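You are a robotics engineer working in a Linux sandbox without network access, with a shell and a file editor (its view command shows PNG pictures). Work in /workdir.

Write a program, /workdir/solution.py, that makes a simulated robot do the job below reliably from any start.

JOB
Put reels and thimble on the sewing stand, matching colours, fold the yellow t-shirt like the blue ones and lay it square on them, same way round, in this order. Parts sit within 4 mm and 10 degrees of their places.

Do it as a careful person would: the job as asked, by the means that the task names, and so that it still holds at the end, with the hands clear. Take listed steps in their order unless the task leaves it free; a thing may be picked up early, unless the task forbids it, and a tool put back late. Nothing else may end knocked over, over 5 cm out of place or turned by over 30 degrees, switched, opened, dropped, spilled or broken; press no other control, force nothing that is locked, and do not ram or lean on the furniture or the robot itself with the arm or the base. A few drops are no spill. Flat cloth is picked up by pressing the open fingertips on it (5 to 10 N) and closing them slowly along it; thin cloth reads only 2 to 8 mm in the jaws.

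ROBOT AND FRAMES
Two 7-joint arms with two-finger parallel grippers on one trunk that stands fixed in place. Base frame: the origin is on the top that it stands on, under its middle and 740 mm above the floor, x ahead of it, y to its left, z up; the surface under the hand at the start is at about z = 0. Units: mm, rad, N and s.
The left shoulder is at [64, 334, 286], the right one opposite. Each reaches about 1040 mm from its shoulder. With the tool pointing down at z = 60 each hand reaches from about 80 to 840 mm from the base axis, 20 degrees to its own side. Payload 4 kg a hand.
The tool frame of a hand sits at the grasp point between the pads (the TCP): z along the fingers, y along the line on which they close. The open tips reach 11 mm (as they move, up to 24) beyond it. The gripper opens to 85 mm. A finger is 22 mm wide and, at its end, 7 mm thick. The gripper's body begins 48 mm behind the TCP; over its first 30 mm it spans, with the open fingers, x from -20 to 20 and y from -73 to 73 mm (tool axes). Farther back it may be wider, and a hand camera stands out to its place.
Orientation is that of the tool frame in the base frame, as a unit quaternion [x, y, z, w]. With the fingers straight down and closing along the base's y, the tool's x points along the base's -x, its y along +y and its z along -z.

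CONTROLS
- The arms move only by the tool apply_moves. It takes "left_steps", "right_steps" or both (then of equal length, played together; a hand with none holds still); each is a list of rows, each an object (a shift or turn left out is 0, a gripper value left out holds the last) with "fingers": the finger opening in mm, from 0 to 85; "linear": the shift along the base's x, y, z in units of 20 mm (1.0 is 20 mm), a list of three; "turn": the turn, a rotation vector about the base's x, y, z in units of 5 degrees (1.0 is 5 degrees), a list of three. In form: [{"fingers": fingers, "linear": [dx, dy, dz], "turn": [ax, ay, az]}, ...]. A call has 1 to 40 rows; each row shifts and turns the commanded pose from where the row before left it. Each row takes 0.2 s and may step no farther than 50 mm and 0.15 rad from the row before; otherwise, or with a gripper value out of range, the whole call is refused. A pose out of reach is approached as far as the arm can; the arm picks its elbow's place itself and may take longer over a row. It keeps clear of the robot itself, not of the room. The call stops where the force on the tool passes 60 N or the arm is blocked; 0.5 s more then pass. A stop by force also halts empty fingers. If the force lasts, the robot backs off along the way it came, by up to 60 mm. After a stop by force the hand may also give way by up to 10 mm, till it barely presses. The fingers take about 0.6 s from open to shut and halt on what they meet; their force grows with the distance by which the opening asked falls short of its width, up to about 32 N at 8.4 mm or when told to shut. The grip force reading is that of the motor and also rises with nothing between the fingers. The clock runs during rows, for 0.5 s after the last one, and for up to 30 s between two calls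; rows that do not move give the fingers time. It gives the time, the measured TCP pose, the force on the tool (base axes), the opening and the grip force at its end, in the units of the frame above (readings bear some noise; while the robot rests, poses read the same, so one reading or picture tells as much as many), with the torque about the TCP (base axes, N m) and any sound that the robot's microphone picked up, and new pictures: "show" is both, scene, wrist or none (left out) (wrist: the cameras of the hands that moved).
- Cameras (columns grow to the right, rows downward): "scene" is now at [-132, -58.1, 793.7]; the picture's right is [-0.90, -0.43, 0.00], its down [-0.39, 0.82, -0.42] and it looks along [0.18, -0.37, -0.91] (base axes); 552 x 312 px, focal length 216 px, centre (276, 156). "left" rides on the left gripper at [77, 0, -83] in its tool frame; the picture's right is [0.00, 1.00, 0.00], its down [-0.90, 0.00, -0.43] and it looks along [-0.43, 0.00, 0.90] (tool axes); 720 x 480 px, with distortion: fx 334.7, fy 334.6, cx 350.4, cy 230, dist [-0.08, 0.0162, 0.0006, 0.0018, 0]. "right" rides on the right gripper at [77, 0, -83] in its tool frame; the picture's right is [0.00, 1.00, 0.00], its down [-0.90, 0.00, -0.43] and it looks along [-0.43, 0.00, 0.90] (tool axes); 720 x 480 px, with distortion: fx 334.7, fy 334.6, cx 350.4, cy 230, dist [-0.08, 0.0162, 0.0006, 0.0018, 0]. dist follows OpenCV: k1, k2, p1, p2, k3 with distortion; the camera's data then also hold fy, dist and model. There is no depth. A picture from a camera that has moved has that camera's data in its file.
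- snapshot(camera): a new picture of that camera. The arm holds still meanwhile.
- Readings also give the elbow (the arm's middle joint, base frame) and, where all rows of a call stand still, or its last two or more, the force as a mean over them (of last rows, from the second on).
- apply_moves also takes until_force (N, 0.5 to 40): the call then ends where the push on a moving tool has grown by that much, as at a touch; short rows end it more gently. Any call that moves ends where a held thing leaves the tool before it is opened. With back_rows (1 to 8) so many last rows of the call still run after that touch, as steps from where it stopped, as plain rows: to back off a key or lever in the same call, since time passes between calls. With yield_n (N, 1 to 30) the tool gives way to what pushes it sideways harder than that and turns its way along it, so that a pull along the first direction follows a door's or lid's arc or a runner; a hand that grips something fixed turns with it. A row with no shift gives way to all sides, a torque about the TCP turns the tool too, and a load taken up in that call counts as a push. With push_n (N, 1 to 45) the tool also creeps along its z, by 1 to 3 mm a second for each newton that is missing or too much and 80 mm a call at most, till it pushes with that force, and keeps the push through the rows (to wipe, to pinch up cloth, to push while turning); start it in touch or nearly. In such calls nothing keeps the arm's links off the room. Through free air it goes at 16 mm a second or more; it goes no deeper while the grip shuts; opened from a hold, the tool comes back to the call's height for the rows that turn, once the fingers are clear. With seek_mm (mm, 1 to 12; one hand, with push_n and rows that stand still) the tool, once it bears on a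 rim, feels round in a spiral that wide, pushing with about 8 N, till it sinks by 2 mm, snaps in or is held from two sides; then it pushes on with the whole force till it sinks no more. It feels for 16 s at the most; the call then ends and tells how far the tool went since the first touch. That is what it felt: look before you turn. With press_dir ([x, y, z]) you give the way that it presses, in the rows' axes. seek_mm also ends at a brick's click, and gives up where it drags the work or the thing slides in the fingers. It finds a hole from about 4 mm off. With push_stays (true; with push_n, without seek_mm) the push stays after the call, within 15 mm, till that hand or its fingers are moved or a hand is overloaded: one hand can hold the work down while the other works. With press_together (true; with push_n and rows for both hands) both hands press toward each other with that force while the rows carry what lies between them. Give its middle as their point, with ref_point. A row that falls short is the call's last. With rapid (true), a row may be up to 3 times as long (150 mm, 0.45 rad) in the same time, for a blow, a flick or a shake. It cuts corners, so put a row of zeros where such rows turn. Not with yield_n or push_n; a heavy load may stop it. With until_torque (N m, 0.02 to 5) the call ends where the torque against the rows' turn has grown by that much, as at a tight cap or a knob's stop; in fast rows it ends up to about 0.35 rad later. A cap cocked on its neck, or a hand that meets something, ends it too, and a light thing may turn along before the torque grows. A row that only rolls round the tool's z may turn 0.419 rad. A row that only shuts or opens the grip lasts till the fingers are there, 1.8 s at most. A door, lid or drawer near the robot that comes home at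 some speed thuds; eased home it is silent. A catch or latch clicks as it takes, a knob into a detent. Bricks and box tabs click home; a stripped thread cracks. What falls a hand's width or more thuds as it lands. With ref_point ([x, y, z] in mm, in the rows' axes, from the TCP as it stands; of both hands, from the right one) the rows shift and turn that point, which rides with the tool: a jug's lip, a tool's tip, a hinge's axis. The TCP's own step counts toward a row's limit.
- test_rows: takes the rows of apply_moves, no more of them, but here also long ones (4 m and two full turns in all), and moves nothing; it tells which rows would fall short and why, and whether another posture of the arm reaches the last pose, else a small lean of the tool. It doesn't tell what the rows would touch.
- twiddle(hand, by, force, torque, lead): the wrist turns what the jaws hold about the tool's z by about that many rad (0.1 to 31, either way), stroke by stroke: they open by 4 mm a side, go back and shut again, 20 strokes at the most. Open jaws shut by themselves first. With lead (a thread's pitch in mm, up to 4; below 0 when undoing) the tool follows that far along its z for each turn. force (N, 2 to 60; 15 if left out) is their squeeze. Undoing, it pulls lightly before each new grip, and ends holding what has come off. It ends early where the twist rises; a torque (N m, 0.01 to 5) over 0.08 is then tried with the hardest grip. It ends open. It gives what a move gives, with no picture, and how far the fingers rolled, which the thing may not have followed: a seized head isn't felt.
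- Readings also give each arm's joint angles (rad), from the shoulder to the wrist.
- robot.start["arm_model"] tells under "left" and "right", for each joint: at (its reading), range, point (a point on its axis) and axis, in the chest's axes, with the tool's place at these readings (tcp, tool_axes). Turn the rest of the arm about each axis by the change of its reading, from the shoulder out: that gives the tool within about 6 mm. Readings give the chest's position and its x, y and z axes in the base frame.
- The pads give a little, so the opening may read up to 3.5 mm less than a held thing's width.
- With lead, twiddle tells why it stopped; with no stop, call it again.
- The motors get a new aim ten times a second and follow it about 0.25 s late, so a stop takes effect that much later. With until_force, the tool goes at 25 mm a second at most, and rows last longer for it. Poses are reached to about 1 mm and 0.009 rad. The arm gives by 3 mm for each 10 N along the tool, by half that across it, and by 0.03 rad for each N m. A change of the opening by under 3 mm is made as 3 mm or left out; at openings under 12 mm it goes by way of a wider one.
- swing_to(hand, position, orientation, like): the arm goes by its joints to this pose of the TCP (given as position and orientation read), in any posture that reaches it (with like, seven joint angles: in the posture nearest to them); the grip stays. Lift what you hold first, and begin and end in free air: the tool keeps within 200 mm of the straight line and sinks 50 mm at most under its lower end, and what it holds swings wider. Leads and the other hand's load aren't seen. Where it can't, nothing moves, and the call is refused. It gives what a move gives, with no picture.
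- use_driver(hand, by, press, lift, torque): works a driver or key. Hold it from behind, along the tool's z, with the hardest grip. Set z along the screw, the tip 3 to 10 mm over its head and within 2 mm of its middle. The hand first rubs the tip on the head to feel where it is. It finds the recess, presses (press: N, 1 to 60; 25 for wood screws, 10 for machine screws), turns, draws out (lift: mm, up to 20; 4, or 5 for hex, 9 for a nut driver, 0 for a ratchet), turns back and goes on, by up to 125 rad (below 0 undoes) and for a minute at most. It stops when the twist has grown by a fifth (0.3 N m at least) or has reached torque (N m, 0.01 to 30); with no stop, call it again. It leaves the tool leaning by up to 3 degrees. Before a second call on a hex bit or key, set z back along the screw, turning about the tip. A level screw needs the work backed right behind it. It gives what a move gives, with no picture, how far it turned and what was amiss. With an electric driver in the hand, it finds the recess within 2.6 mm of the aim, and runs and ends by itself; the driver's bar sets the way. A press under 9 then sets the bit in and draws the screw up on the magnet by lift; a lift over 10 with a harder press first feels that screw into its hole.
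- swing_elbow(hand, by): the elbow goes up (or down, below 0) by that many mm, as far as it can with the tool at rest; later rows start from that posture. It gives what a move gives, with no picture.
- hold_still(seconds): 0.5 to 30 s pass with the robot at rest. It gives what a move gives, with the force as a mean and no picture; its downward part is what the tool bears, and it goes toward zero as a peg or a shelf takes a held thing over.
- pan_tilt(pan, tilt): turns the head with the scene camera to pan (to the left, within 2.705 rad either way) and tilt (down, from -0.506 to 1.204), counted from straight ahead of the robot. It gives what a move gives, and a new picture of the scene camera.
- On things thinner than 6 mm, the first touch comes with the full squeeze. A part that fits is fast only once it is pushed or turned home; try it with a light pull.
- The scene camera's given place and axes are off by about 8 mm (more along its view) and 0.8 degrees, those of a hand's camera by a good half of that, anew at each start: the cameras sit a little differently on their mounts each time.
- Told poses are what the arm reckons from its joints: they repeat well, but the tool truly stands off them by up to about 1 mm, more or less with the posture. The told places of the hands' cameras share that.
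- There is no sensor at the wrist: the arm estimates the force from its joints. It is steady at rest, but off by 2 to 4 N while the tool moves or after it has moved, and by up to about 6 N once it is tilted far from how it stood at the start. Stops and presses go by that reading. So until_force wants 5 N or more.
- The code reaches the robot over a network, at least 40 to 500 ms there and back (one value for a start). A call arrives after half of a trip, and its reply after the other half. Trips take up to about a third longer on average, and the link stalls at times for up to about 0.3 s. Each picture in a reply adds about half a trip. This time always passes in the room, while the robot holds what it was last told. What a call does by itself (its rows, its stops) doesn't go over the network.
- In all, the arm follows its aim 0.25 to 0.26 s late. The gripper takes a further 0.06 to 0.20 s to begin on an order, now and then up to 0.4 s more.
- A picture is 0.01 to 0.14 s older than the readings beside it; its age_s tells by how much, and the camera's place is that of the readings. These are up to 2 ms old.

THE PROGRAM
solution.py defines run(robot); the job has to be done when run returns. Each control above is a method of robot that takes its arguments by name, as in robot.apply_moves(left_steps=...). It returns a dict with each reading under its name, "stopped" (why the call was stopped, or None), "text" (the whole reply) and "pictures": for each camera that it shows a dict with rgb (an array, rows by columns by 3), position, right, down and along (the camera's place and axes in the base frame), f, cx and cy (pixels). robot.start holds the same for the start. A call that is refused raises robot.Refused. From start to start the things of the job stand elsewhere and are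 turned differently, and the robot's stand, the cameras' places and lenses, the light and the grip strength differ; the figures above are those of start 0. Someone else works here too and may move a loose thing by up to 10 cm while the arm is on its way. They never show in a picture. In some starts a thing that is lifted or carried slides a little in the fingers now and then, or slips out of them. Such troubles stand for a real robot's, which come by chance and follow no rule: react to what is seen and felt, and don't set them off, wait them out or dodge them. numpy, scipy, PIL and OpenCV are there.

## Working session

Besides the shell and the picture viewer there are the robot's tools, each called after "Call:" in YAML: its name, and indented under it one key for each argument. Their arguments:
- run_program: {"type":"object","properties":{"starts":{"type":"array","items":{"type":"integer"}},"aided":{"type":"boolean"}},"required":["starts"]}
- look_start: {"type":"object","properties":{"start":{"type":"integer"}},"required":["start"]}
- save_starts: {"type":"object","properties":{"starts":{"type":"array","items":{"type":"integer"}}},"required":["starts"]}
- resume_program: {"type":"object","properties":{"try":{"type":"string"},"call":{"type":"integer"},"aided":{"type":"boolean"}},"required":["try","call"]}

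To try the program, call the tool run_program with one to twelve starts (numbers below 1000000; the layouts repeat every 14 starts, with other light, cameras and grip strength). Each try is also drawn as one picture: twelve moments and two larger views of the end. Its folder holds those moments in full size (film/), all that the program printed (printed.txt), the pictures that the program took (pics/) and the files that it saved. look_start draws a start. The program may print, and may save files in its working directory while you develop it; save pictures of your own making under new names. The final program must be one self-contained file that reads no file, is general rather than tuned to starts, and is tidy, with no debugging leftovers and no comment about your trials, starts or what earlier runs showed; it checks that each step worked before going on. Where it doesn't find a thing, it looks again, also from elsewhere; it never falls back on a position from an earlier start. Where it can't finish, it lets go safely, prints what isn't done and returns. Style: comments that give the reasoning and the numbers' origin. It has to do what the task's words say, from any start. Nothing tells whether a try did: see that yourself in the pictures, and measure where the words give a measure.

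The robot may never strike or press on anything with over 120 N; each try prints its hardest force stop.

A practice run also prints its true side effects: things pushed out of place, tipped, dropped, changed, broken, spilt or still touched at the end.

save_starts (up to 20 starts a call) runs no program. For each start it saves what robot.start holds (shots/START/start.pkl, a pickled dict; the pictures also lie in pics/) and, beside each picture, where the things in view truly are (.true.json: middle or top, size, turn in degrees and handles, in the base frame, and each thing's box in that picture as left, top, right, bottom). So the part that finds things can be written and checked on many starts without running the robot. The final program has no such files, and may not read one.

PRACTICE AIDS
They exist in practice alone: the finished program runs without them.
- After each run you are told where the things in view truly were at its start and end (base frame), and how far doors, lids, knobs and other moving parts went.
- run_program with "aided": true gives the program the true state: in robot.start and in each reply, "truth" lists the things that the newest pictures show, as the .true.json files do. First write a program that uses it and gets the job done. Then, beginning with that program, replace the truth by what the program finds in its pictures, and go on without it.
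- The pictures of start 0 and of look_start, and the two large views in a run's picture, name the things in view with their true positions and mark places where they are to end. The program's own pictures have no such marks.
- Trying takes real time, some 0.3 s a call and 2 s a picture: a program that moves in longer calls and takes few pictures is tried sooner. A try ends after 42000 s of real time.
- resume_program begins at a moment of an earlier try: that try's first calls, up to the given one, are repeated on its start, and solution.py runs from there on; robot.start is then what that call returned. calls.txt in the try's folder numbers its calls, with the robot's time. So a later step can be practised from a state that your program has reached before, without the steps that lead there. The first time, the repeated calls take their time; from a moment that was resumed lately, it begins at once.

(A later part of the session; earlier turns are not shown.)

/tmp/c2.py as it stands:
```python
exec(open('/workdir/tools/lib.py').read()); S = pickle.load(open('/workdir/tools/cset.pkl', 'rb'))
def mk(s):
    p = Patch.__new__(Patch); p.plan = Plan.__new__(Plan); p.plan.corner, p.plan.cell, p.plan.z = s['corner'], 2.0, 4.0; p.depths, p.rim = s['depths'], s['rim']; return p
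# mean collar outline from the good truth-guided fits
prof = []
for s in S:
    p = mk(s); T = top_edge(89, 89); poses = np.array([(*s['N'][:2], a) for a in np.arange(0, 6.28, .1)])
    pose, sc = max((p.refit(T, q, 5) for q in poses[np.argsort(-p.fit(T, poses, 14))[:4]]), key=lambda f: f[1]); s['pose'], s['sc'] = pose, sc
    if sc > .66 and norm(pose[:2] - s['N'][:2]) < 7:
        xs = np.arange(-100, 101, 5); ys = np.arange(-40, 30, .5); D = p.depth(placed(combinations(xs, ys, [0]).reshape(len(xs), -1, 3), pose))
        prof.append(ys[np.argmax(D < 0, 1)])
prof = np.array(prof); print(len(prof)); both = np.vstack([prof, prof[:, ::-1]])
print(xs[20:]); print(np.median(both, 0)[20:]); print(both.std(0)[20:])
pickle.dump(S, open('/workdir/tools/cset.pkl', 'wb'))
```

```bash
cd /workdir; cat src/g_outline.py src/h_pair.py src/i_shirt.py
```

```text
# ---------------------------------------------------------------- seeing the shirts

# A shirt's frame has its origin at the back of the neck, x across and y toward the collar.
# One side of its outline, measured in pictures: neck, collar, shoulder, sleeve and cuff.
SHOULDER = np.array([(0, 2, 0), (30, 4, 0), (51, 11, 0), (60, 2, 0), (89, -13, 0), (150, -39, 0),
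                     (200, -69, 0), (245, -99, 0), (205, -165, 0)], float)
SHIRT_LENGTH, SHIRT_HALF = 405.0, 155.0     # from the neck to the hem, and to the side seam
FOLD_LENGTH, FOLD_HALF = 201.0, 89.0        # the same for a folded blue shirt


def top_edge(left, right):
    """The outline from one shoulder to the other, as far out as these distances from the middle."""
    return np.vstack([SHOULDER[SHOULDER[:, 0] <= left][:0:-1] * (-1, 1, 1), SHOULDER[SHOULDER[:, 0] <= right]])


def on_shoulder(x, inside=0.0):
    return vec(x, np.interp(abs(x), *SHOULDER.T[:2]) - inside, 0)


def folded_edge(length, half):
    return np.array([(half, -25, 0), (half, -length, 0), (-half, -length, 0), (-half, -25, 0)])


COLLAR = top_edge(FOLD_HALF, FOLD_HALF)
FOLDED = np.vstack([COLLAR, folded_edge(FOLD_LENGTH, FOLD_HALF)])


class Patch:
    """The largest piece of cloth of one colour, as it looks from above."""

    def __init__(self, views, middle, kind, z=4.0, half=400):
        self.views, self.plan = views, Plan(views, middle, half, z=z)
        mask = self.plan.patch(self.plan.kinds & kind > 0)
        self.points = self.plan.points[mask]
        self.area = len(self.points) * self.plan.cell ** 2
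        if self.area < 4000:
            raise Trouble("a shirt is not to be seen")
        self.rim = self.plan.contour(mask)
        self.middle = (self.rim.min(0) + self.rim.max(0)) / 2
        cells = np.where(mask, ndimage.distance_transform_edt(mask) - 0.5, 0.5 - ndimage.distance_transform_edt(~mask))
        self.depths = np.float32(cells * self.plan.cell)

    def depth(self, points):
        """How far inside the outline points are."""
        return sample(self.depths, self.plan.cells(points))

    def fit(self, corners, poses, slack):
        """Which share of a clockwise edge lies within about `slack` mm of the outline, and runs along it."""
        points, along = outline(corners, 7, closed=False)
        inner, outer = (self.depth(placed(points + d * np.cross(along, UP), poses)) for d in (3, -3))
        return (np.exp(-((inner + outer) / 2 / slack) ** 2) * np.clip((inner - outer) / 6, 0, 1) ** 2).mean(-1)

    def match(self, corners, slack):
        """The shirt's frame in which a part of its outline fits best, and how well."""
        poses = np.array([(*p[:2], yaw) for p in self.rim[::len(self.rim) // 300 + 1] for yaw in np.arange(0, 6.28, 0.08)])
        fits = [self.refit(corners, pose, slack) for pose in peaks(poses, self.fit(corners, poses, 2 * slack), 0.05, 25)[:4]]
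        return max(fits, key=lambda fit: fit[1])

    def refit(self, corners, pose, slack):
        return climb(lambda poses: self.fit(corners, poses, slack), pose, (10, 10, 0.08))

    def shoulder(self, pose, side):
        """How far from the middle one shoulder makes the outline, and how far out there is cloth on its line."""
        xs = np.arange(65, 250, 5)
        depth = self.depth(placed([on_shoulder(side * x) for x in xs], pose))
        return [xs[np.argmax(np.append(ended[:-1], True))] for ended in (np.abs(depth) > 7, depth < -7)]

    def neckline(self, pose):
        """How dark a line runs 22 to 58 mm under the neck: the front has its collar there, the back is plain."""
        points = placed(combinations(np.arange(-28, 29), np.arange(-64, -15), [self.plan.z]).reshape(57, -1, 3), pose)
        view, = nearest_views(self.views, points.mean((0, 1)))
        light = cv2.GaussianBlur(sample(view.colour, view.project(points))[..., 2], (0, 0), 0.6, sigmaY=3)
        valleys = np.minimum(light[:, :-10], light[:, 10:]) - light[:, 5:-5]
        return np.median(valleys.max(1))


# ---------------------------------------------------------------- cloth in two hands

# Both hands, as the ends of a line: they are `half` mm to either side of (x, y, z) and face along
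# `angle`, with the fingertips trailing by `lean` and the left hand `rise` mm above the middle.
Line = namedtuple("Line", "x y z angle half lean rise", defaults=(0, 0))
LEVEL = (25, 1, 3)      # firmness that keeps both fingertips equally high
LOOSE = (1, 1, 3)


def ends(lines, hand):
    x, y, z, angle, half, _, rise = np.moveaxis(np.asarray(lines, float), -1, 0)
    return np.stack([x, y, z], -1) + SIDE[hand] * np.stack([-half * np.sin(angle), half * np.cos(angle), rise], -1)


def line_through(left, right, trailing=np.zeros(3)):
    across = (left - right) / 2
    angle = wrap(bearing(across) - np.pi / 2)
    return Line(*(left + right) / 2, angle, norm(across[:2]), -trailing @ toward(angle), across[2])


def laid_out(lines, poses):
    """Lines that are given in a shirt's frame, for the shirt at one pose or at many."""
    lines, poses = np.asarray(lines, float), np.asarray(poses, float)
    result = lines + np.zeros(poses.shape[:-1] + (1, 1))
    result[..., :3], result[..., 3] = placed(lines[:, :3], poses), wrap(lines[:, 3] + poses[..., 2:])
    return result


class Pair:
    """Pinches cloth and carries it in both hands."""

    def __init__(self, scene):
        self.body, self.table = scene.body, scene.table
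        self.yaws = dict.fromkeys(HANDS, 0.0)   # where each hand's camera is, counted from the line's angle

    def line(self):
        return line_through(*(self.body.position(h, BITE) for h in HANDS))

    def holds(self, hand):
        return 0.6 < self.body.opening(hand) < 22

    def keys(self, lines, yaws=None, fingers=None, firm=LOOSE):
        return {h: [Key(ends(line, h), turn(UP, line[3]) @ turn(Y, line[5]) @ leaning(yaw), fingers, firm, BITE)
                    for line in lines] for h, yaw in (yaws or self.yaws).items()}

    def sweep(self, first, last):
        """Lines from one to another, bowed out so that hands and hanging cloth pass in front of mast and feet."""
        first, last = vec(*first), vec(*last)
        count = int(max(abs(last[3] - first[3]) / 0.5, norm(last[:2] - first[:2]) / 110)) + 1
        lines, posts = np.linspace(first, last, count + 1)[1:], np.array(self.body.room.fixed)[:, :2]
        for line in lines[:-1]:
            while norm(np.linspace(ends(line, "left"), ends(line, "right"), 7)[:, None, :2] - posts).min() < 190:
                line[0] += 10
        return list(lines)

    # ---- planning

    def awkward(self, lines):
        """A quick measure of how hard some lines are to reach, good enough to rank thousands of sites."""
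        cost = (np.maximum(np.abs(lines[..., 3]) - 1.3, 0) / 0.5) ** 4  # beyond a right angle the arms cross
        for hand, arm in self.body.arm.items():
            points = ends(lines, hand)
            near, far = norm(points[..., :2] - arm.shoulder[:2]), norm(points + 150 * UP - arm.shoulder)
            cost += (np.maximum(290 - near, 0) / 120) ** 4 + (np.maximum(far - 700, 0) / 230) ** 4
            cost += (np.maximum(80 - self.body.room.gap(points + 90 * UP), 0) / 30) ** 2
            cost += (np.maximum(150 - points[..., 0], 0) / 30) ** 2  # in front of mast and feet
        return cost.sum(-1)

    def sites(self, path, shape):
        """The two best places at which to lay cloth along a path, as (cost, lines).  The rows of `shape` give,
        for some y of the shirt's frame, the cloth's half width and how little an overlap matters there, in mm."""
        along, halves, spares = np.transpose(shape)
        cloth = np.array([(s * np.interp(y, along, halves), y, 0) for s in np.linspace(-1, 1, 9)
                          for y in np.linspace(along[0], along[-1], 6)])
        floor = Plan([], self.table.middle, 900, cell=10.0, z=10.0)
        free = np.float32(np.minimum(self.body.room.gap(floor.points), self.table.inside(floor.points) + self.table.RIM))
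        poses = self.table.spots(15, np.linspace(-0.7, 0.7, 9) - path[-1].angle, margin=-10)
        poses = poses[poses[:, 0] > 100]
        gaps = sample(free, floor.cells(placed(cloth, poses))) + np.interp(cloth[:, 1], along, spares)
        costs = ((np.maximum(20 - gaps, 0) / 15) ** 2 + (np.maximum(80 - gaps, 0) / 200) ** 2).sum(1)
        roomy = costs < costs.min() + 30
        lines = laid_out(path, poses[roomy])
        costs = costs[roomy] + self.awkward(lines)
        return [(costs[k], lines[k]) for k in np.argsort(costs)[:2]]

    def route(self, take, middle, start):
        """Lines that peel cloth up toward its middle and carry it, hanging, to where its laying starts."""
        take, start = Line(*take), Line(*start)
        x, y = (middle[:2] + take[:2]) / 2
        top = start._replace(x=max(x, take.x), y=y, z=start.z + 25, angle=take.angle)
        return [take._replace(x=x, y=y, z=take.z + 130, half=start.half), top, *self.sweep(top, start)]

    def choose(self, options, middle, twist):
        """The easiest of some (cost, line to pinch, lines to lay); the fingers close at `twist` to the line."""
        options = sorted(((cost + self.awkward(take[None]) + 0.3 * abs(take[3] - lay[0][3]), take, lay)
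                          for cost, take, lay in options), key=lambda option: option[0])
        plans = []
        for cost, take, lay in options:
            lines = [take, *self.route(take, middle, lay[0])[::-2][::-1], lay[len(lay) // 2], lay[-1]]
            for yaws in combinations(*[(twist, twist - np.pi)] * 2):
                bound, yaws = cheapest(plans)[0] - cost if plans else np.inf, dict(zip(HANDS, yaws))
                plans.append((cost + self.body.effort(self.keys(lines, yaws), bound), yaws, take, lay))
            log('   OPTION', round(cost, 2), np.array([p[0] for p in plans[-4:]]), take, lay[-1])
        _, self.yaws, take, lay = cheapest(plans)
        return Line(*take), lay

    # ---- moving

    def pinch(self, grips):
        """Sets the open fingertips on cloth that lies at each key's height, and shuts them."""
        body = self.body
        body.move({h: [key._replace(p=key.p + z * UP) for z in (110, 40)] for h, key in grips.items()})
        rows = {}
        for h, key in grips.items():
            # The lowest corner of the shut fingers is to graze what lies under the cloth.
            depth = body.position(h, TIP - 0.5)[2] - 11 * abs(body.axes(h)[2, 0]) - key.p[2]
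            steps = [(-0.4 * depth, key.fingers)] * 2 + [(-0.1 * depth, key.fingers)] * 2 + [(0.05, key.fingers)]
            steps += [(0.05, 0)] * 5 + [(5, 0)] * 2
            rows[h] = [{"linear": [0, 0, float(rise) / 20], "fingers": fingers} for rise, fingers in steps]
        body.play(rows)
        if not all(self.holds(h) for h in grips):
            self.let_go(grips)
            raise Trouble("the fingers shut on nothing")

    def take(self, line, opening):
        """Pinches with both hands at the ends of a line."""
        here, grips = self.line(), {h: keys[0] for h, keys in self.keys([line], fingers=opening, firm=LEVEL).items()}
        way = self.sweep(here._replace(half=max(here.half, 150)), line._replace(z=line.z + 200, half=max(line.half, 150)))
        self.body.move({h: [key._replace(p=ends(over, h), firm=LOOSE) for over in way[len(way) // 2 - 1:]]
                        for h, key in grips.items()})
        self.pinch(grips)

    def lay(self, route, lines):
        """Carries the cloth along a route and lays it down."""
        self.body.move(self.keys(route))
        PEEK('hang')
        self.body.move(self.keys(lines[1:]), step=28)
        PEEK('laid')
        self.let_go(HANDS)

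    def let_go(self, hands, opening=30):
        self.body.grip(hands, opening)
        self.body.move({h: Key(self.body.position(h, -50) + 30 * UP) for h in hands}, step=28)


# ---------------------------------------------------------------- folding

PRM = dict(slack=4, drag=0, lean=0.4, twist=np.pi / 2, open=36, half=0, end=[(20, 78, 0.5), (60, 52, 1)])


class Folding:
    """Spreads the yellow shirt, folds its hem under and folds its sides under while laying it on the pile."""

    def __init__(self, scene):
        self.scene, self.body, self.pair = scene, scene.body, Pair(scene)
        self.spot, self.pile, self.lane = None, None, None

    # ---- looking

    def roughly(self, name):
        if name not in self.body.room.things:
            self.scene.note_cloth(self.scene.survey())
        if name not in self.body.room.things:
            raise Trouble(f"the {name} is not to be seen")
        return at(np.mean(self.body.room.things.pop(name), 0))

    def find_pile(self):
        spot = at(self.roughly("pile"), PILE_HEIGHT)
        patch = Patch([self.scene.look_at(spot, 0.0, 400, aims=(0.2, 0.2))], spot, BLUE, PILE_HEIGHT - 4, 260)
        self.pile, score = patch.match(FOLDED, 4)
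        log('   PILE', self.pile * (1, 1, 57.3), round(score, 2))
        self.note_pile()

    def note_pile(self):
        spots = placed(combinations((-62, 0, 62), (-25, -78, -132, -185), [0]), self.pile)
        self.body.room.things["pile"] = [(x, y, 38, PILE_HEIGHT + 3) for x, y, _ in spots]

    def look(self):
        for _ in range(3):
            spot, self.spot = self.roughly("shirt") if self.spot is None else self.spot, None
            patch = Patch(self.scene.overlook(spot), spot, YELLOW)
            self.spot = patch.middle
            if norm(patch.middle - spot) < 70:
                break
        return patch

    # ---- spreading

    def find_lane(self):
        """The middle of a strip of the top, along y, on which either hand can trail the shirt."""
        poses = self.scene.table.spots(20, margin=60)
        strip = placed(combinations((-90, 0, 90), np.linspace(-230, 230, 7), [30]), poses)
        gaps = np.minimum(self.body.room.gap(strip), self.scene.table.inside(strip))
        reach = self.pair.awkward(laid_out([Line(0, 0, 0, 0, 220), Line(0, 0, 0, 0, 0), Line(0, 0, 500, 0, -180)], poses))
        self.lane = poses[np.argmin(reach + ((np.maximum(50 - gaps, 0) / 50) ** 2).sum(1))]

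    def grab(self, patch):
        """Takes the shirt anywhere, in one hand."""
        body = self.body
        spots = patch.points[::7]
        room = np.minimum(patch.depth(spots), 30) + 0.3 * np.minimum(body.room.gap(spots), 130)
        spot = spots[np.argmax(room - 0.02 * norm(spots - self.lane))]
        options = [(grip_cost(body, h, key) + 0.02 * norm(turn_between(body.axes(h), key.R)), h, key) for h in HANDS
                   for key in [Key(at(spot, 50), leaning(yaw), 45, LEVEL, BITE) for yaw in YAWS[::4]]]
        _, hand, key = cheapest(options)
        body.make_way(hand, [key])
        body.travel(hand, key._replace(p=at(spot, 160)), key)
        body.shift({hand: -50 * UP}, step=5, until_force=12)
        body.grip([hand], 0)
        if not self.pair.holds(hand):
            self.pair.let_go([hand])
            raise Trouble("the fingers shut on nothing")
        return hand

    def trail(self, hand, length):
        """Lets the shirt hang from one hand and draws it along the lane; the other hand takes its far end."""
        body, other = self.body, OTHER[hand]

        def keys(*rows):
            return [Key(at(self.lane + SIDE[hand] * along * Y, z), DOWN, fingers, LOOSE, BITE) for along, z, fingers in rows]

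        body.move({hand: keys((40, length - 170, None)), other: keys((-200, 240, None))})
        reply = body.move({hand: keys((-200, length + 30, None), (40, length - 110, None), (270, 170, None)),
                           other: keys((-450, 330, 85), (-300, 280, 85), (-120, 220, 85))}, show="wrist")
        points = Patch([self.scene.eyes.view(other, reply["pictures"][other])], self.lane, YELLOW).points
        away = norm(points - at(body.position(hand))) * ((points - body.position(hand))[:, 1] * SIDE[hand] < 0)
        end = at(points[away > away.max() - 8].mean(0))
        inward = unit(at(body.position(hand) - end))
        self.pair.pinch({other: Key(end + 5 * inward, leaning(bearing(inward) - SIDE[hand] * np.pi / 2), 30, LEVEL, BITE)})
        return other

    def stretch(self):
        """Pulls the hands apart till the cloth between them is taut; gives its length."""
        body, pair = self.body, self.pair
        pair.yaws = dict.fromkeys(HANDS, 0.0)
        half = pair.line().half - 5
        body.move(pair.keys([Line(*self.lane[:2], 330, 0, half, 0)]))
        body.shift({h: SIDE[h] * max(280 - half, 1) * Y for h in HANDS}, step=4, until_force=6)
        return 2 * pair.line().half

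    def spread(self, hand):
        """Lays the shirt down from a hold along its diagonal, which shows the collar and one sleeve."""
        hand = self.trail(hand, 330)
        for _ in range(3):
            hand = self.trail(hand, 500)
            length = self.stretch()
            log('   LENGTH', round(length))
            if length > 485:
                break
        half, options = length / 2 - 12, []
        for height in (25, 65, 105):
            # The shirt is drawn toward the robot.  Where the top is narrow, its last part is let down in a heap.
            path = [Line(0, y, z, -np.pi / 2, half) for y, z in ((-390, 360), (-270, 230), (0, height), (0, 24))]
            shape = [(height - 310, 140, 15), (-60, 240, 10), (10, 250, 10)]
            options += [(cost + height / 20, lines) for cost, lines in self.pair.sites(path, shape)]
        lines = cheapest((cost + self.body.effort(self.pair.keys(lines)), lines) for cost, lines in options)[1]
        log('   DIAG', [round(o[0], 1) for o in options], lines[-2])
        self.spot = at(0.35 * lines[0] + 0.65 * lines[-1])
        self.pair.lay(self.pair.sweep(self.pair.line(), lines[0]), lines)

    # ---- folding

    def halve(self, pose, face, reaches, hem):
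        """Hangs the shirt from its shoulders and lays it down hem first, then back over the hem, front up."""
        fold = (hem - SHIRT_LENGTH + 6) / 2

        def way(x, y, _):
            hang, flap, loose = SHIRT_LENGTH + y, y - fold, x - np.sign(x) * PRM['slack']
            return np.array([(loose, hem + 40 + PRM['drag'], hang + 30), (loose, hem - 40 + PRM['drag'], hang - 28), (loose, hem - 150, hang - 82),
                             (loose, fold - 3, flap + 12), (loose, y - flap / 2, 0.75 * flap), (x - np.sign(x), y, 20)]) * (face, 1, 1)

        shape, options = [(fold, 165, 0), (-120, 215, 10), (-35, 170, 0), (15, 100, 0)], []
        for order in (1, -1):
            spots = [on_shoulder(x, 8) for x in reaches[::order]]
            take = laid_out([line_through(*spots)], pose)[0]
            path = [line_through(*points) for points in zip(*(way(*spot) for spot in spots))]
            options += [(cost, take, lines) for cost, lines in self.pair.sites(path, shape)]
        self.fold(pose, options, np.pi / 2, 30)

    def finish(self, pose, length):
        """Lifts the halved shirt along the line of one side fold and lays it on the pile, both sides under."""
        half, options = FOLD_HALF + PRM['half'], []
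        ys = vec(on_shoulder(half, 14)[1], 14 - length)
        target = vec(*placed((0, (length - FOLD_LENGTH) / 2, 0), self.pile)[:2], self.pile[2])
        way = [(70, 370, 0), (-35, 250, 0), (-half - 3, 2 * half + 4, 0), (-40, 135, 0), *PRM['end'], (half, 22, 1)]
        for side, order in combinations((1, -1), (1, -1)):
            def line(x, z, lean):
                return line_through(*(vec(side * x, y, z) for y in ys[::int(order)]), -side * lean * PRM['lean'] * X)

            lines = laid_out([line(x, PILE_HEIGHT + z, lean) for x, z, lean in way], target)
            lines[:-1, 4] -= 2
            options.append((self.pair.awkward(lines), laid_out([line(half, 0, 0)], pose)[0], lines))
        self.fold(pose, options, PRM['twist'], PRM['open'])

    def fold(self, pose, options, twist, opening):
        middle = placed((0, -110, 0), pose)
        take, lines = self.pair.choose(options, middle, twist)
        self.pair.take(take, opening)
        self.spot = at(lines[2] + lines[-1]) / 2
        self.pair.lay(self.pair.route(take, middle, lines[0]), lines)
```

```bash
cd /workdir; cat src/f_parts.py; cat src/z_dev.py exp/c2.py
```

```text
# ---------------------------------------------------------------- reels and thimble

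LEANS = (0, -0.2, 0.2, -0.35, 0.4, 0.55, 0.7)   # close to its own foot an arm can only come in leaning
# A quarter turn that starts at this lean keeps both camera and wrist 30 mm over the top.
TIPPING_LEAN = -0.6
CARRY = POST_TOP + 22               # height of a carried part's foot; it may slide 20 mm in the fingers


def grip_reach(height, lean):
    """How far beyond the TCP a part's middle sits when the 22 mm wide fingertips stay 2.5 mm over its foot."""
    return finger_reach(25) - (height / 2 - 2.5 - 11 * np.sin(abs(lean))) / np.cos(lean)


def best_yaw(body, hand, centre, lean, reach, fingers):
    """The cost of the easiest way round to hold a round part at a place, and that grip."""
    keys = [Key(centre, leaning(yaw, lean), fingers, EXACT, reach) for yaw in YAWS]
    return cheapest((grip_cost(body, hand, key), key) for key in keys)


def held_pose(view, R, part):
    """Where a part sits in the fingers, which let it slide and swing only in their own plane."""
    def poses(trials):
        return (part.centre + trials[:, :1] * R[:, 0] + trials[:, 1:2] * R[:, 2],
                Rot.from_rotvec(trials[:, 2:] * R[:, 1]).apply(part.axis))

    def score(trials):
        doubt = 0.012 if part.name == "thimble" else 0.002  # the gleam on brass has edges of its own
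        return (edge_strength(view, part_edges(view, part.name, *poses(trials), 0.9), True)
                - doubt * np.minimum(norm(trials * (1, 1, 30)), 12))

    trials = combinations(np.arange(-8, 8.1, 0.7), np.arange(-4, 18.1, 0.7), np.arange(-0.36, 0.37, 0.06))
    best = climb(score, trials[score(trials).argmax()], (1, 1, 0.07))[0]
    return Part(part.name, *(a[0] for a in poses(best[None])))


class Sewing:
    """Puts each reel on the pin of its colour, then the thimble on the post."""

    def __init__(self, scene, views):
        self.scene, self.body, self.table = scene, scene.body, scene.table
        self.stand = find_stand(views, self.table)
        self.glimpsed = [p.centre for p in upright_parts(views, self.table)]
        self.parts, self.lost = {}, {}
        self.hand = self.origin = self.width = None

    # ---- knowing where things are

    def name_parts(self):
        """The survey shows the reels from above and to 1 cm; their threads need a closer look from aside."""
        def off_stand(point):
            return norm(at(point - self.stand.middle)) > STAND_RADIUS + 8

        while self.glimpsed:
            spot = self.glimpsed.pop()
            if off_stand(spot) and all(norm(p.centre - spot) > 18 for p in self.parts.values()):
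                found = upright_parts([self.scene.look_at(spot, 0.5, 290)], self.table, spot)
                self.parts.update((p.name, p) for p in found if p.name != "reel" and off_stand(p.centre))

    def note_room(self, wanted=None):
        things = [(*p.centre[:2], size(p.name)[0] / 2, size(p.name)[1]) for p in self.parts.values() if p.name != wanted]
        things += [(*seat[:2], REEL_RADIUS, DECK + REEL_HEIGHT) for seat in self.stand.seats.values()]
        things += [(*self.stand.middle[:2], r, z) for r, z in ((STAND_RADIUS, DECK), (THIMBLE_RADIUS, POST_TOP + 5))]
        self.body.room.things["sewing"] = things

    def goal(self, name):
        """The middle of a part in its place; the thimble hangs on the post 6 mm under the post's top."""
        if name == "thimble":
            return at(self.stand.middle, POST_TOP - 6)
        return self.stand.seats[name] + REEL_HEIGHT / 2 * UP

    def missing(self, variant):
        """Finds the stand anew and gives the parts that are not in their places on it."""
        self.stand = self.stand or find_stand(self.scene.survey(variant), self.table)
        if self.stand:
            view = self.scene.look_at(self.stand.middle, 0.22, 260)
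            self.stand = find_stand([view], self.table, self.stand.middle) or stand_again(view, self.stand)
        if not self.stand:
            raise Trouble("the stand is not to be seen")
        self.note_room()
        names = []
        for name in (*THREADS, "thimble"):
            part = part_again(view, Part(name, self.goal(name), UP))
            top, kind = (ring(6, 9), YELLOW) if name == "thimble" else (ring(9, REEL_HEIGHT / 2), WOOD | BROWN)
            if not part or norm(part.centre - self.goal(name)) > 4 or share([view], part.centre + top, kind) < 0.7:
                names.append(name)
        return names

    def search(self, name, variant):
        """Finds a part anew in whatever pose it lies: about where it was lost, else anywhere on the top."""
        def spots():
            if name in self.lost:
                yield self.lost.pop(name)
            yield from peaks(*likely_poses(self.scene.survey(variant), self.table, self.stand, name), 0.12, 150)[:3]

        for spot in spots():
            for _ in range(2):  # far off the middle of the pictures the pose is too rough
                views = [self.scene.look_at(at(spot, 15), 0.5, 280)]
                views.append(self.scene.look_at(at(spot, 15), 0.5, 280, bearing(views[0].eye - spot[:3]) + vec(2, -2)))
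                part = stray_part(views, self.table, self.stand, name, spot)
                if not part or norm(part.centre[:2] - spot[:2]) < 90:
                    break
                spot = part.centre
            if part:
                return self.way_round(part) if name == "thimble" else part
        raise Trouble(f"the {name} part is not to be seen")

    def way_round(self, thimble):
        """Points the thimble's axis to its dome: the other end shows its dark inside."""
        def light(end):
            spot = thimble.centre + THIMBLE_HEIGHT / 2 * end
            view = self.scene.look_at(spot, 0.2, 200) if end[2] > 0.7 else self.scene.look_at(spot, 0.75, 220, [bearing(end)])
            disc = spot + np.vstack([ring(2), ring(5)]) @ facing(view, spot, end)
            return np.median(sample(view.colour, view.project(disc))[:, 2])

        # From above, the dome is at least as bright as the top, and the inside half as bright at most.
        other = np.log(0.7) if thimble.axis[2] > 0.7 else light(-thimble.axis)
        return thimble._replace(axis=thimble.axis * np.sign(light(thimble.axis) - other))

    # ---- handling

    def holding(self):
        return abs(self.body.opening(self.hand) + 2 - self.width) < 4  # the pads give by about 2 mm

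    def pick(self, part, take):
        """Takes a part up after a last look from just above; gives it as it sits in the tool frame."""
        body, hand = self.body, self.hand
        view = self.scene.look_from(hand, take._replace(p=take.p + 70 * UP), take._replace(p=take.p + 45 * UP))
        seen = part_again(view, part)
        if not seen or (part.name in THREADS and thread_colour(view, seen) not in (None, part.name)):
            raise Trouble(f"the {part.name} part is not where it was")
        way = seen.centre - body.position(hand, take.reach)
        body.shift({hand: at(way)})
        body.shift({hand: way[2] * UP}, step=5, until_force=10)
        self.width, R = extent(part, take.R[:, 1]), body.axes(hand)
        if norm(body.position(hand, take.reach) - seen.centre) > 5:
            raise Trouble("the fingers met something on their way down")
        body.grip([hand], self.width - 10)
        if not self.holding():
            raise Trouble(f"the {part.name} part is not in the fingers")
        held = Part(part.name, (seen.centre - body.position(hand)) @ R * (1, 0, 1), part.axis @ R)
        self.origin = Key(body.position(hand), R, take.fingers, EXACT)
        body.shift({hand: (CARRY + extent(part, UP) / 2 - seen.centre[2]) * UP}, step=30)
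        return held

    def set_down(self, put):
        body, hand = self.body, self.hand
        over = put._replace(fingers=None)
        body.travel(hand, over._replace(p=put.p + CARRY * UP), over._replace(p=put.p + 22 * UP))
        body.shift({hand: (put.p - body.position(hand, put.reach))[2] * UP}, step=4, until_force=7)
        self.let_go(put.fingers)

    def let_go(self, opening):
        body, hand = self.body, self.hand
        body.grip([hand], *np.minimum((body.opening(hand) + 5, opening), 85))
        self.origin = None
        body.shift({hand: max(140 - body.position(hand)[2], 1) * UP}, step=25)

    def tip(self, part):
        """Turns a fallen part toward upright by a quarter; from a cramped place it is only moved into the open."""
        body, plans = self.body, []
        for hand in HANDS:
            for quarter, yaw in enumerate(bearing(part.axis) + YAWS[::4]):
                turns = part.axis[2] < -0.7 or quarter == 0 or (quarter == 2 and part.name in THREADS)
                for lean in LEANS + (TIPPING_LEAN,) * int(turns):
                    R = leaning(yaw, lean)
                    take = Key(part.centre, R, extent(part, R[:, 1]) + 14, EXACT, grip_reach(extent(part, UP), lean))
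                    plans.append((grip_cost(body, hand, take) + (lean != TIPPING_LEAN) * (1 + abs(lean)), hand, lean, quarter, take))
        _, self.hand, lean, quarter, take = cheapest(plans)
        spot = self.scene.open_spot(self.hand, part.centre)
        if lean == TIPPING_LEAN:
            height = sum(size(part.name)) - extent(part, UP)
            take = take._replace(reach=max(take.reach, grip_reach(height, lean + np.pi / 2)))
            put = best_yaw(body, self.hand, at(spot, height / 2), lean + np.pi / 2, take.reach, take.fingers)[1]
        else:
            put = best_yaw(body, self.hand, at(spot, extent(part, UP) / 2), TIPPING_LEAN, take.reach, take.fingers)[1]
            put = put._replace(R=leaning(bearing(put.R[:, 0]) + quarter * np.pi / 2, lean))
        body.make_way(self.hand, [take, put])
        self.pick(part, take)
        self.set_down(put)

    def seat(self, part):
        """Takes an upright part to its place."""
        body, (width, height), plans = self.body, size(part.name), []
        for lean in LEANS:
            for hand in sorted(HANDS, key=lambda h: norm(body.arm[h].shoulder - self.stand.middle)):
                if not plans or cheapest(plans)[0] > 0.25 + 3 * lean ** 2:
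                    cost, take = best_yaw(body, hand, part.centre, lean, grip_reach(height, lean), width + 22)
                    more, put = best_yaw(body, hand, self.goal(part.name), lean, take.reach, width + 12)
                    plans.append((cost + more + 3 * lean ** 2, hand, take, put))
        _, self.hand, take, put = cheapest(plans)
        body.make_way(self.hand, [take, put])
        held = self.pick(part, take)
        body.travel(self.hand, put._replace(p=at(put.p, CARRY + height / 2), fingers=None))
        for _ in range(4):
            held, home = self.insert(held)
            if home:
                return self.let_go(put.fingers)
            body.shift({self.hand: 15 * UP})
        raise Trouble(f"the {part.name} part does not go onto its place")

    def insert(self, held):
        """One go from just over the place.  Part and stand are measured in one picture, so its errors cancel."""
        body, hand, name = self.body, self.hand, held.name
        view, tcp, R = self.scene.eyes.look(hand), body.position(hand), body.axes(hand)
        (width, height), top = size(name), POST_TOP if name == "thimble" else PIN_TOP
        part = held_pose(view, R, Part(name, tcp + R @ held.centre, R @ held.axis))
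        held = Part(name, (part.centre - tcp) @ R, part.axis @ R)
        if not self.holding() or (name in THREADS and thread_colour(view, part) not in (None, name)):
            raise Trouble(f"the fingers do not hold the {name} part")
        view.cover(part.centre + np.vstack([ring(width / 2 + 1, z) for z in (-height / 2, height)]))
        stand = stand_again(view, self.stand)
        if not stand:
            raise Trouble("the stand is not where it was")
        self.stand, depth = stand, top + height / 2 - self.goal(name)[2]

        def way():
            return self.goal(name) - body.position(hand) - body.axes(hand) @ held.centre

        R = Rot.from_rotvec(np.cross(part.axis, UP)).as_matrix() @ R
        body.move({hand: Key(self.goal(name) + (depth + 5) * UP - R @ held.centre, R, None, EXACT)}, step=15)
        body.shift({hand: at(way())})
        body.shift({hand: (way()[2] - 1) * UP}, step=4, until_force=7)
        log('   DOWN', way())
        if -way()[2] > depth / 2 and self.holding():
            body.play({hand: [{}] * 2}, push_n=9, seek_mm=4, press_dir=[0, 0, -1])
            log('   SEEK', way())
        return held, -way()[2] < depth / 2  # from half way on it can only slide home

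    def fetch(self, name, variant):
        """One step for a part: onto the stand if it is upright, else toward upright.  Tells whether it is on."""
        self.note_room(name)
        part = self.parts.pop(name, None) or self.search(name, variant)
        if part.axis[2] > 0.7 and norm(part.centre - self.goal(name)) < 4:
            return True
        try:
            (self.seat if part.axis[2] > 0.7 else self.tip)(part)
        except Trouble:
            if self.origin and self.holding():
                self.body.unjam()
                self.set_down(self.origin)
            else:
                self.let_go(self.body.opening(self.hand) + 5)
            raise
        finally:
            self.lost[name] = self.body.position(self.hand)
        return part.axis[2] > 0.7

    def run(self):
        """Gives the parts that are not in their places at the end."""
        names, doubt, checked = [*THREADS, "thimble"], self.stand is None, False
        tries = dict.fromkeys(names, 0)
        for step in range(24):
            try:
                self.body.unjam()
                if doubt:
                    names, doubt, checked = self.missing(step), False, True
                self.name_parts()
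                name = next((name for name in names if tries[name] < 7), None)
                if not name and checked:
                    break
                doubt, checked = not name, False
                if name:
                    tries[name] += 1
                    if self.fetch(name, tries[name]):
                        names.remove(name)
            except Trouble as trouble:
                log('   TROUBLE', trouble)
                doubt = True
        return names


# ================= development only
import os, time, json, builtins, pickle, traceback
np.set_printoptions(precision=1, suppress=True, linewidth=160)
_LOG = []
def log(*a):
    if not os.path.exists('.link'): return builtins.print(*a)
    if not _LOG: _LOG.append(open('log.txt', 'w'))
    builtins.print(*a, file=_LOG[0], flush=True)
T0 = time.time(); LIMIT = [1e9]
class TimeUp(BaseException): pass
class Spy:
    def __init__(s, robot):
        s._r = robot; s.start = robot.start; s.Refused = robot.Refused; s.n = 0; s.k = 0; s.truth = {}; s.t = robot.start.get('time_s', 0); s.tag = ''; s.st = {}
        if 'left_position' not in s.start: s.start = dict(s.start, **{k: v for k, v in robot.hold_still(seconds=0.5).items() if k != 'pictures'})
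        if 'arm_model' not in s.start: s.start = dict(s.start, arm_model=ARM_MODEL)
        s.note(s.start); globals()['SPY'] = s
    def note(s, r):
        s.st.update({k: v for k, v in r.items() if k.startswith(('left_', 'right_', 'head'))})
        for t in r.get('truth', []):
            if t['name'] == 'folded blue t-shirt' and t['centre'][2] < 20: continue
            s.truth[t['name']] = t
    def shirt(s):
        t = s.truth.get('yellow t-shirt')
        if t: log('   SHIRT', np.int_(t['own_corners']).tolist(), np.int_(t['neck']).tolist(), t['lies_open'], t['top_z'])
        return t
    def __getattr__(s, name):
        def f(**kw):
            t = time.time(); s.n += 1
            if t - T0 > LIMIT[0]: raise TimeUp()
            try: r = getattr(s._r, name)(**kw)
            except s.Refused as e:
                log(f'#{s.n} {name} REFUSED', e); raise
            s.note(r); who = [f.name for f in traceback.extract_stack()[:-1] if f.name not in ('call', 'play', 'move', 'shift', 'grip', 'snap', 'travel', 'look', '<listcomp>', '<dictcomp>', '<lambda>')][-1]
            hs = [h for h in HANDS if h + '_steps' in kw or kw.get('hand') == h]
            extra = [l[:170] for l in r['text'].split('\n') if not l.startswith(('time_s', 'left_', 'right_', 'chest', 'head', 'taken', 'stopped')) and 'joints allow' not in l]
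            if 'time_s' in r:
                n = len(kw.get(hs[0] + '_steps', [])) if hs else ''
                log(f"#{s.n} {who}{'' if name == 'apply_moves' else ':' + name} {n} t{r['time_s']:.0f} +{r['time_s'] - s.t:.1f} r{time.time() - t:.0f}",
                    *[f"{h[0]}:{np.round(r[h + '_position']).astype(int).tolist()} w{r[h + '_grip_width']} F{r[h + '_ft_force']} q{np.round(r[h + '_joint angles'], 1).tolist()}".replace(', ', ',') for h in hs],
                    (r['stopped'] or '').replace('the force on the tool changed by as much as was asked', 'TOUCH').split('; the commanded')[0][:150], extra or '')
                s.t = r['time_s']
            for cam, pic in r['pictures'].items():
                s.k += 1; nm = f'v{s.k:03d}_{cam}_{s.tag or who}'
                cv2.imwrite(nm + '.png', pic['rgb'][..., ::-1]); log(f'#{s.n} pic', nm)
                json.dump(dict(cam={k: (v.tolist() if hasattr(v, 'tolist') else v) for k, v in pic.items() if k != 'rgb'}, truth=s.truth, call=s.n, st=s.st, **({'fix': {h: EYES.fix[h].tolist() for h in HANDS}} if 'EYES' in globals() else {})), open(nm + '.json', 'w'))
            return r
        return f
ARM_MODEL = {'left': {'at': [0.83671, 0.64839, 0.11659, 0.72867, -0.07138, 1.76732, 2.38377], 'range': [[-3.05433, 3.05433], [-2.19911, 2.19911], [-3.05433, 3.05433], [0.03491, 2.53073], [-3.05433, 3.05433], [-2.04204, 2.04204], [-3.05433, 3.05433]], 'point': [[60.0, 330.0, -128.3], [64.0, 333.6, 0.0], [153.8, 243.5, 167.7], [234.6, 144.5, 335.0], [378.8, -0.6, 375.2], [454.2, -72.2, 395.9], [454.1, -72.3, 228.4]], 'axis': [[0.0, 0.0, -1.0], [0.7425, 0.6699, 0.0], [0.4045, -0.4484, 0.7971], [0.6754, 0.7341, 0.0702], [0.7124, -0.6741, 0.1952], [0.6872, 0.7264, 0.0002], [0.0001, 0.0002, -1.0]], 'slides': [False, False, False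, False, False, False, False], 'tcp': [454.1, -72.2, 86.4], 'tool_axes': [[-1.0, -0.0001, -0.0001], [-0.0001, 1.0, 0.0002], [0.0001, 0.0002, -1.0]]}, 'right': {'at': [-1.35577, 0.4105, 0.31556, 1.40848, -0.12531, 1.34355, -1.46398], 'range': [[-3.05433, 3.05433], [-2.19911, 2.19911], [-3.05433, 3.05433], [0.03491, 2.53073], [-3.05433, 3.05433], [-2.04204, 2.04204], [-3.05433, 3.05433]], 'point': [[60.0, -330.0, -128.3], [54.7, -331.1, 0.0], [66.4, -414.5, 192.9], [90.6, -497.0, 385.1], [75.7, -699.4, 337.1], [65.1, -802.1, 313.2], [64.9, -801.9, 145.7]], 'axis': [[0.0, 0.0, 1.0], [0.977, 0.2133, 0.0], [-0.0851, 0.3899, -0.9169], [0.9895, -0.0752, -0.1238], [0.1019, 0.9688, 0.2261], [0.9946, -0.1041, -0.0022], [0.0021, -0.001, 1.0]], 'slides': [False, False, False, False, False, False, False], 'tcp': [64.6, -801.8, 3.7], 'tool_axes': [[-1.0, -0.0025, 0.0021], [-0.0025, 1.0, 0.001], [-0.0021, 0.001, -1.0]]}}
def PEEK(tag):
    if os.path.exists('.link'):
        old, SPY.tag = SPY.tag, tag; SPY.snapshot(camera='scene'); SPY.tag = old; SPY.shirt()

def run(robot):
    global EYES
    LIMIT[0] = 4600
    n = int(os.getcwd().split('start')[-1]); k = STARTS.index(n)
    sc = Scene(Spy(robot)); b = sc.body; EYES = sc.eyes
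    sw = Sewing(sc, sc.explore()); out = [sw.run()]
    b.room.things['stand'] = [(*sw.stand.middle[:2], 72, 80)]
    F = Folding(sc)
    def look(tag):
        SPY.tag = tag; p = F.look(); SPY.tag = ''; SPY.shirt(); return p
    def collar(tag):
        patch = look(tag); t = SPY.shirt(); N = vec(*t['neck'])
        poses = np.array([(*N[:2], a) for a in np.arange(0, 6.28, .1)]); T = top_edge(89, 89)
        pose, score = max((patch.refit(T, p, 5) for p in poses[np.argsort(-patch.fit(T, poses, 14))[:4]]), key=lambda f: f[1])
        SPY.tag = 'close'; c = placed((0, -50, 0), pose); v = sc.look_at(c, 0, 290, [pose[2] + np.pi / 2], (.2, .2)); SPY.tag = ''
        far = patch.neckline(pose); patch = Patch(patch.views + [v], patch.middle, YELLOW); pose, score = patch.refit(T, pose, 5)
        K = (np.array(t['own_corners']) - at(pose)) @ turn(UP, pose[2]); face = 1 if K[3, 0] < K[2, 0] else -1
        sides = [patch.shoulder(pose, s) for s in (-1, 1)]
        log('   MATCH', pose, round(score, 2), 'face', face, round(far, 3), round(patch.neckline(pose), 3), np.array(sides).tolist()); out.append(f'{tag}:{score:.2f},{face},{sides[0][0]},{sides[1][0]}')
        return patch, pose, score, face, sides
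    try:
        SPY.tag = 'pile'; F.find_pile(); patch = look('heap'); F.find_lane(); stage = 'heap'; lays = 0
        while True:
          try:
            if stage == 'heap':
                F.spread(F.grab(patch)); stage = 'diag'; lays = 0
            patch, pose, score, face, sides = collar(stage)
            if score < 0.35: stage = 'heap'; continue
            if stage == 'lay2': break
            hold = (115, 130, 145)[k % 3]; clean = min(s[0] for s in sides)
            if lays and (clean >= 125 or lays > 1):
                hold = max(min(hold, clean - 12), 100); PRM.update(slack=(1, 5)[k % 2], drag=(0, 50)[k // 2 % 2])
                F.halve(pose, face, (-hold, hold), -17); stage = 'lay2'
            else:
                PRM.update(slack=(5, 1)[k % 2], drag=(50, 0)[k // 2 % 2])
                F.halve(pose, face, [s * (120 if c >= 145 else min(e - 12, 180)) for s, (c, e) in zip((-1, 1), sides)], -85); stage = 'lay1'
            lays += 1
          except Trouble as e:
            out.append(str(e)[:70]); log('   TROUBLE', e); F.pair.let_go(HANDS); b.unjam(); patch = look('after')
            if len(out) > 12: return
        Q = (patch.rim - at(pose)) @ turn(UP, pose[2]); Q = Q[(np.abs(Q[:, 0]) < 100) & (Q[:, 1] < -110)]; a, length = np.polyfit(Q[:, 0], -Q[:, 1], 1); pose[2] -= a
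        out.append((round(length), round(float(a), 2)))
        PRM.update(twist=0 if k % 4 == 3 else np.pi / 2, open=45 if k % 4 == 3 else 36, lean=(0.4, 0, 0.4)[k // 4], end=([(20, 78, .5), (60, 52, 1)], [(20, 105, .5), (62, 70, 1)])[k % 2])
        F.finish(pose, length); SPY.tag = 'end'
        c = placed((0, -95, 55), F.pile); sc.look_at(c, 0, 330, aims=(.2, .2)); SPY.shirt(); SPY.tag = 'aside'
        for a in (-1.0, 1.2): sc.look_at(c, 0.8, 300, [a])
    except (TimeUp, Trouble) as e: out.append(repr(e)[:150])
    finally: print(k, round(SPY.t), round(time.time() - T0), *out)
STARTS = [6, 9, 13, 2, 12, 3, 20, 23, 27, 16, 26, 8]
```

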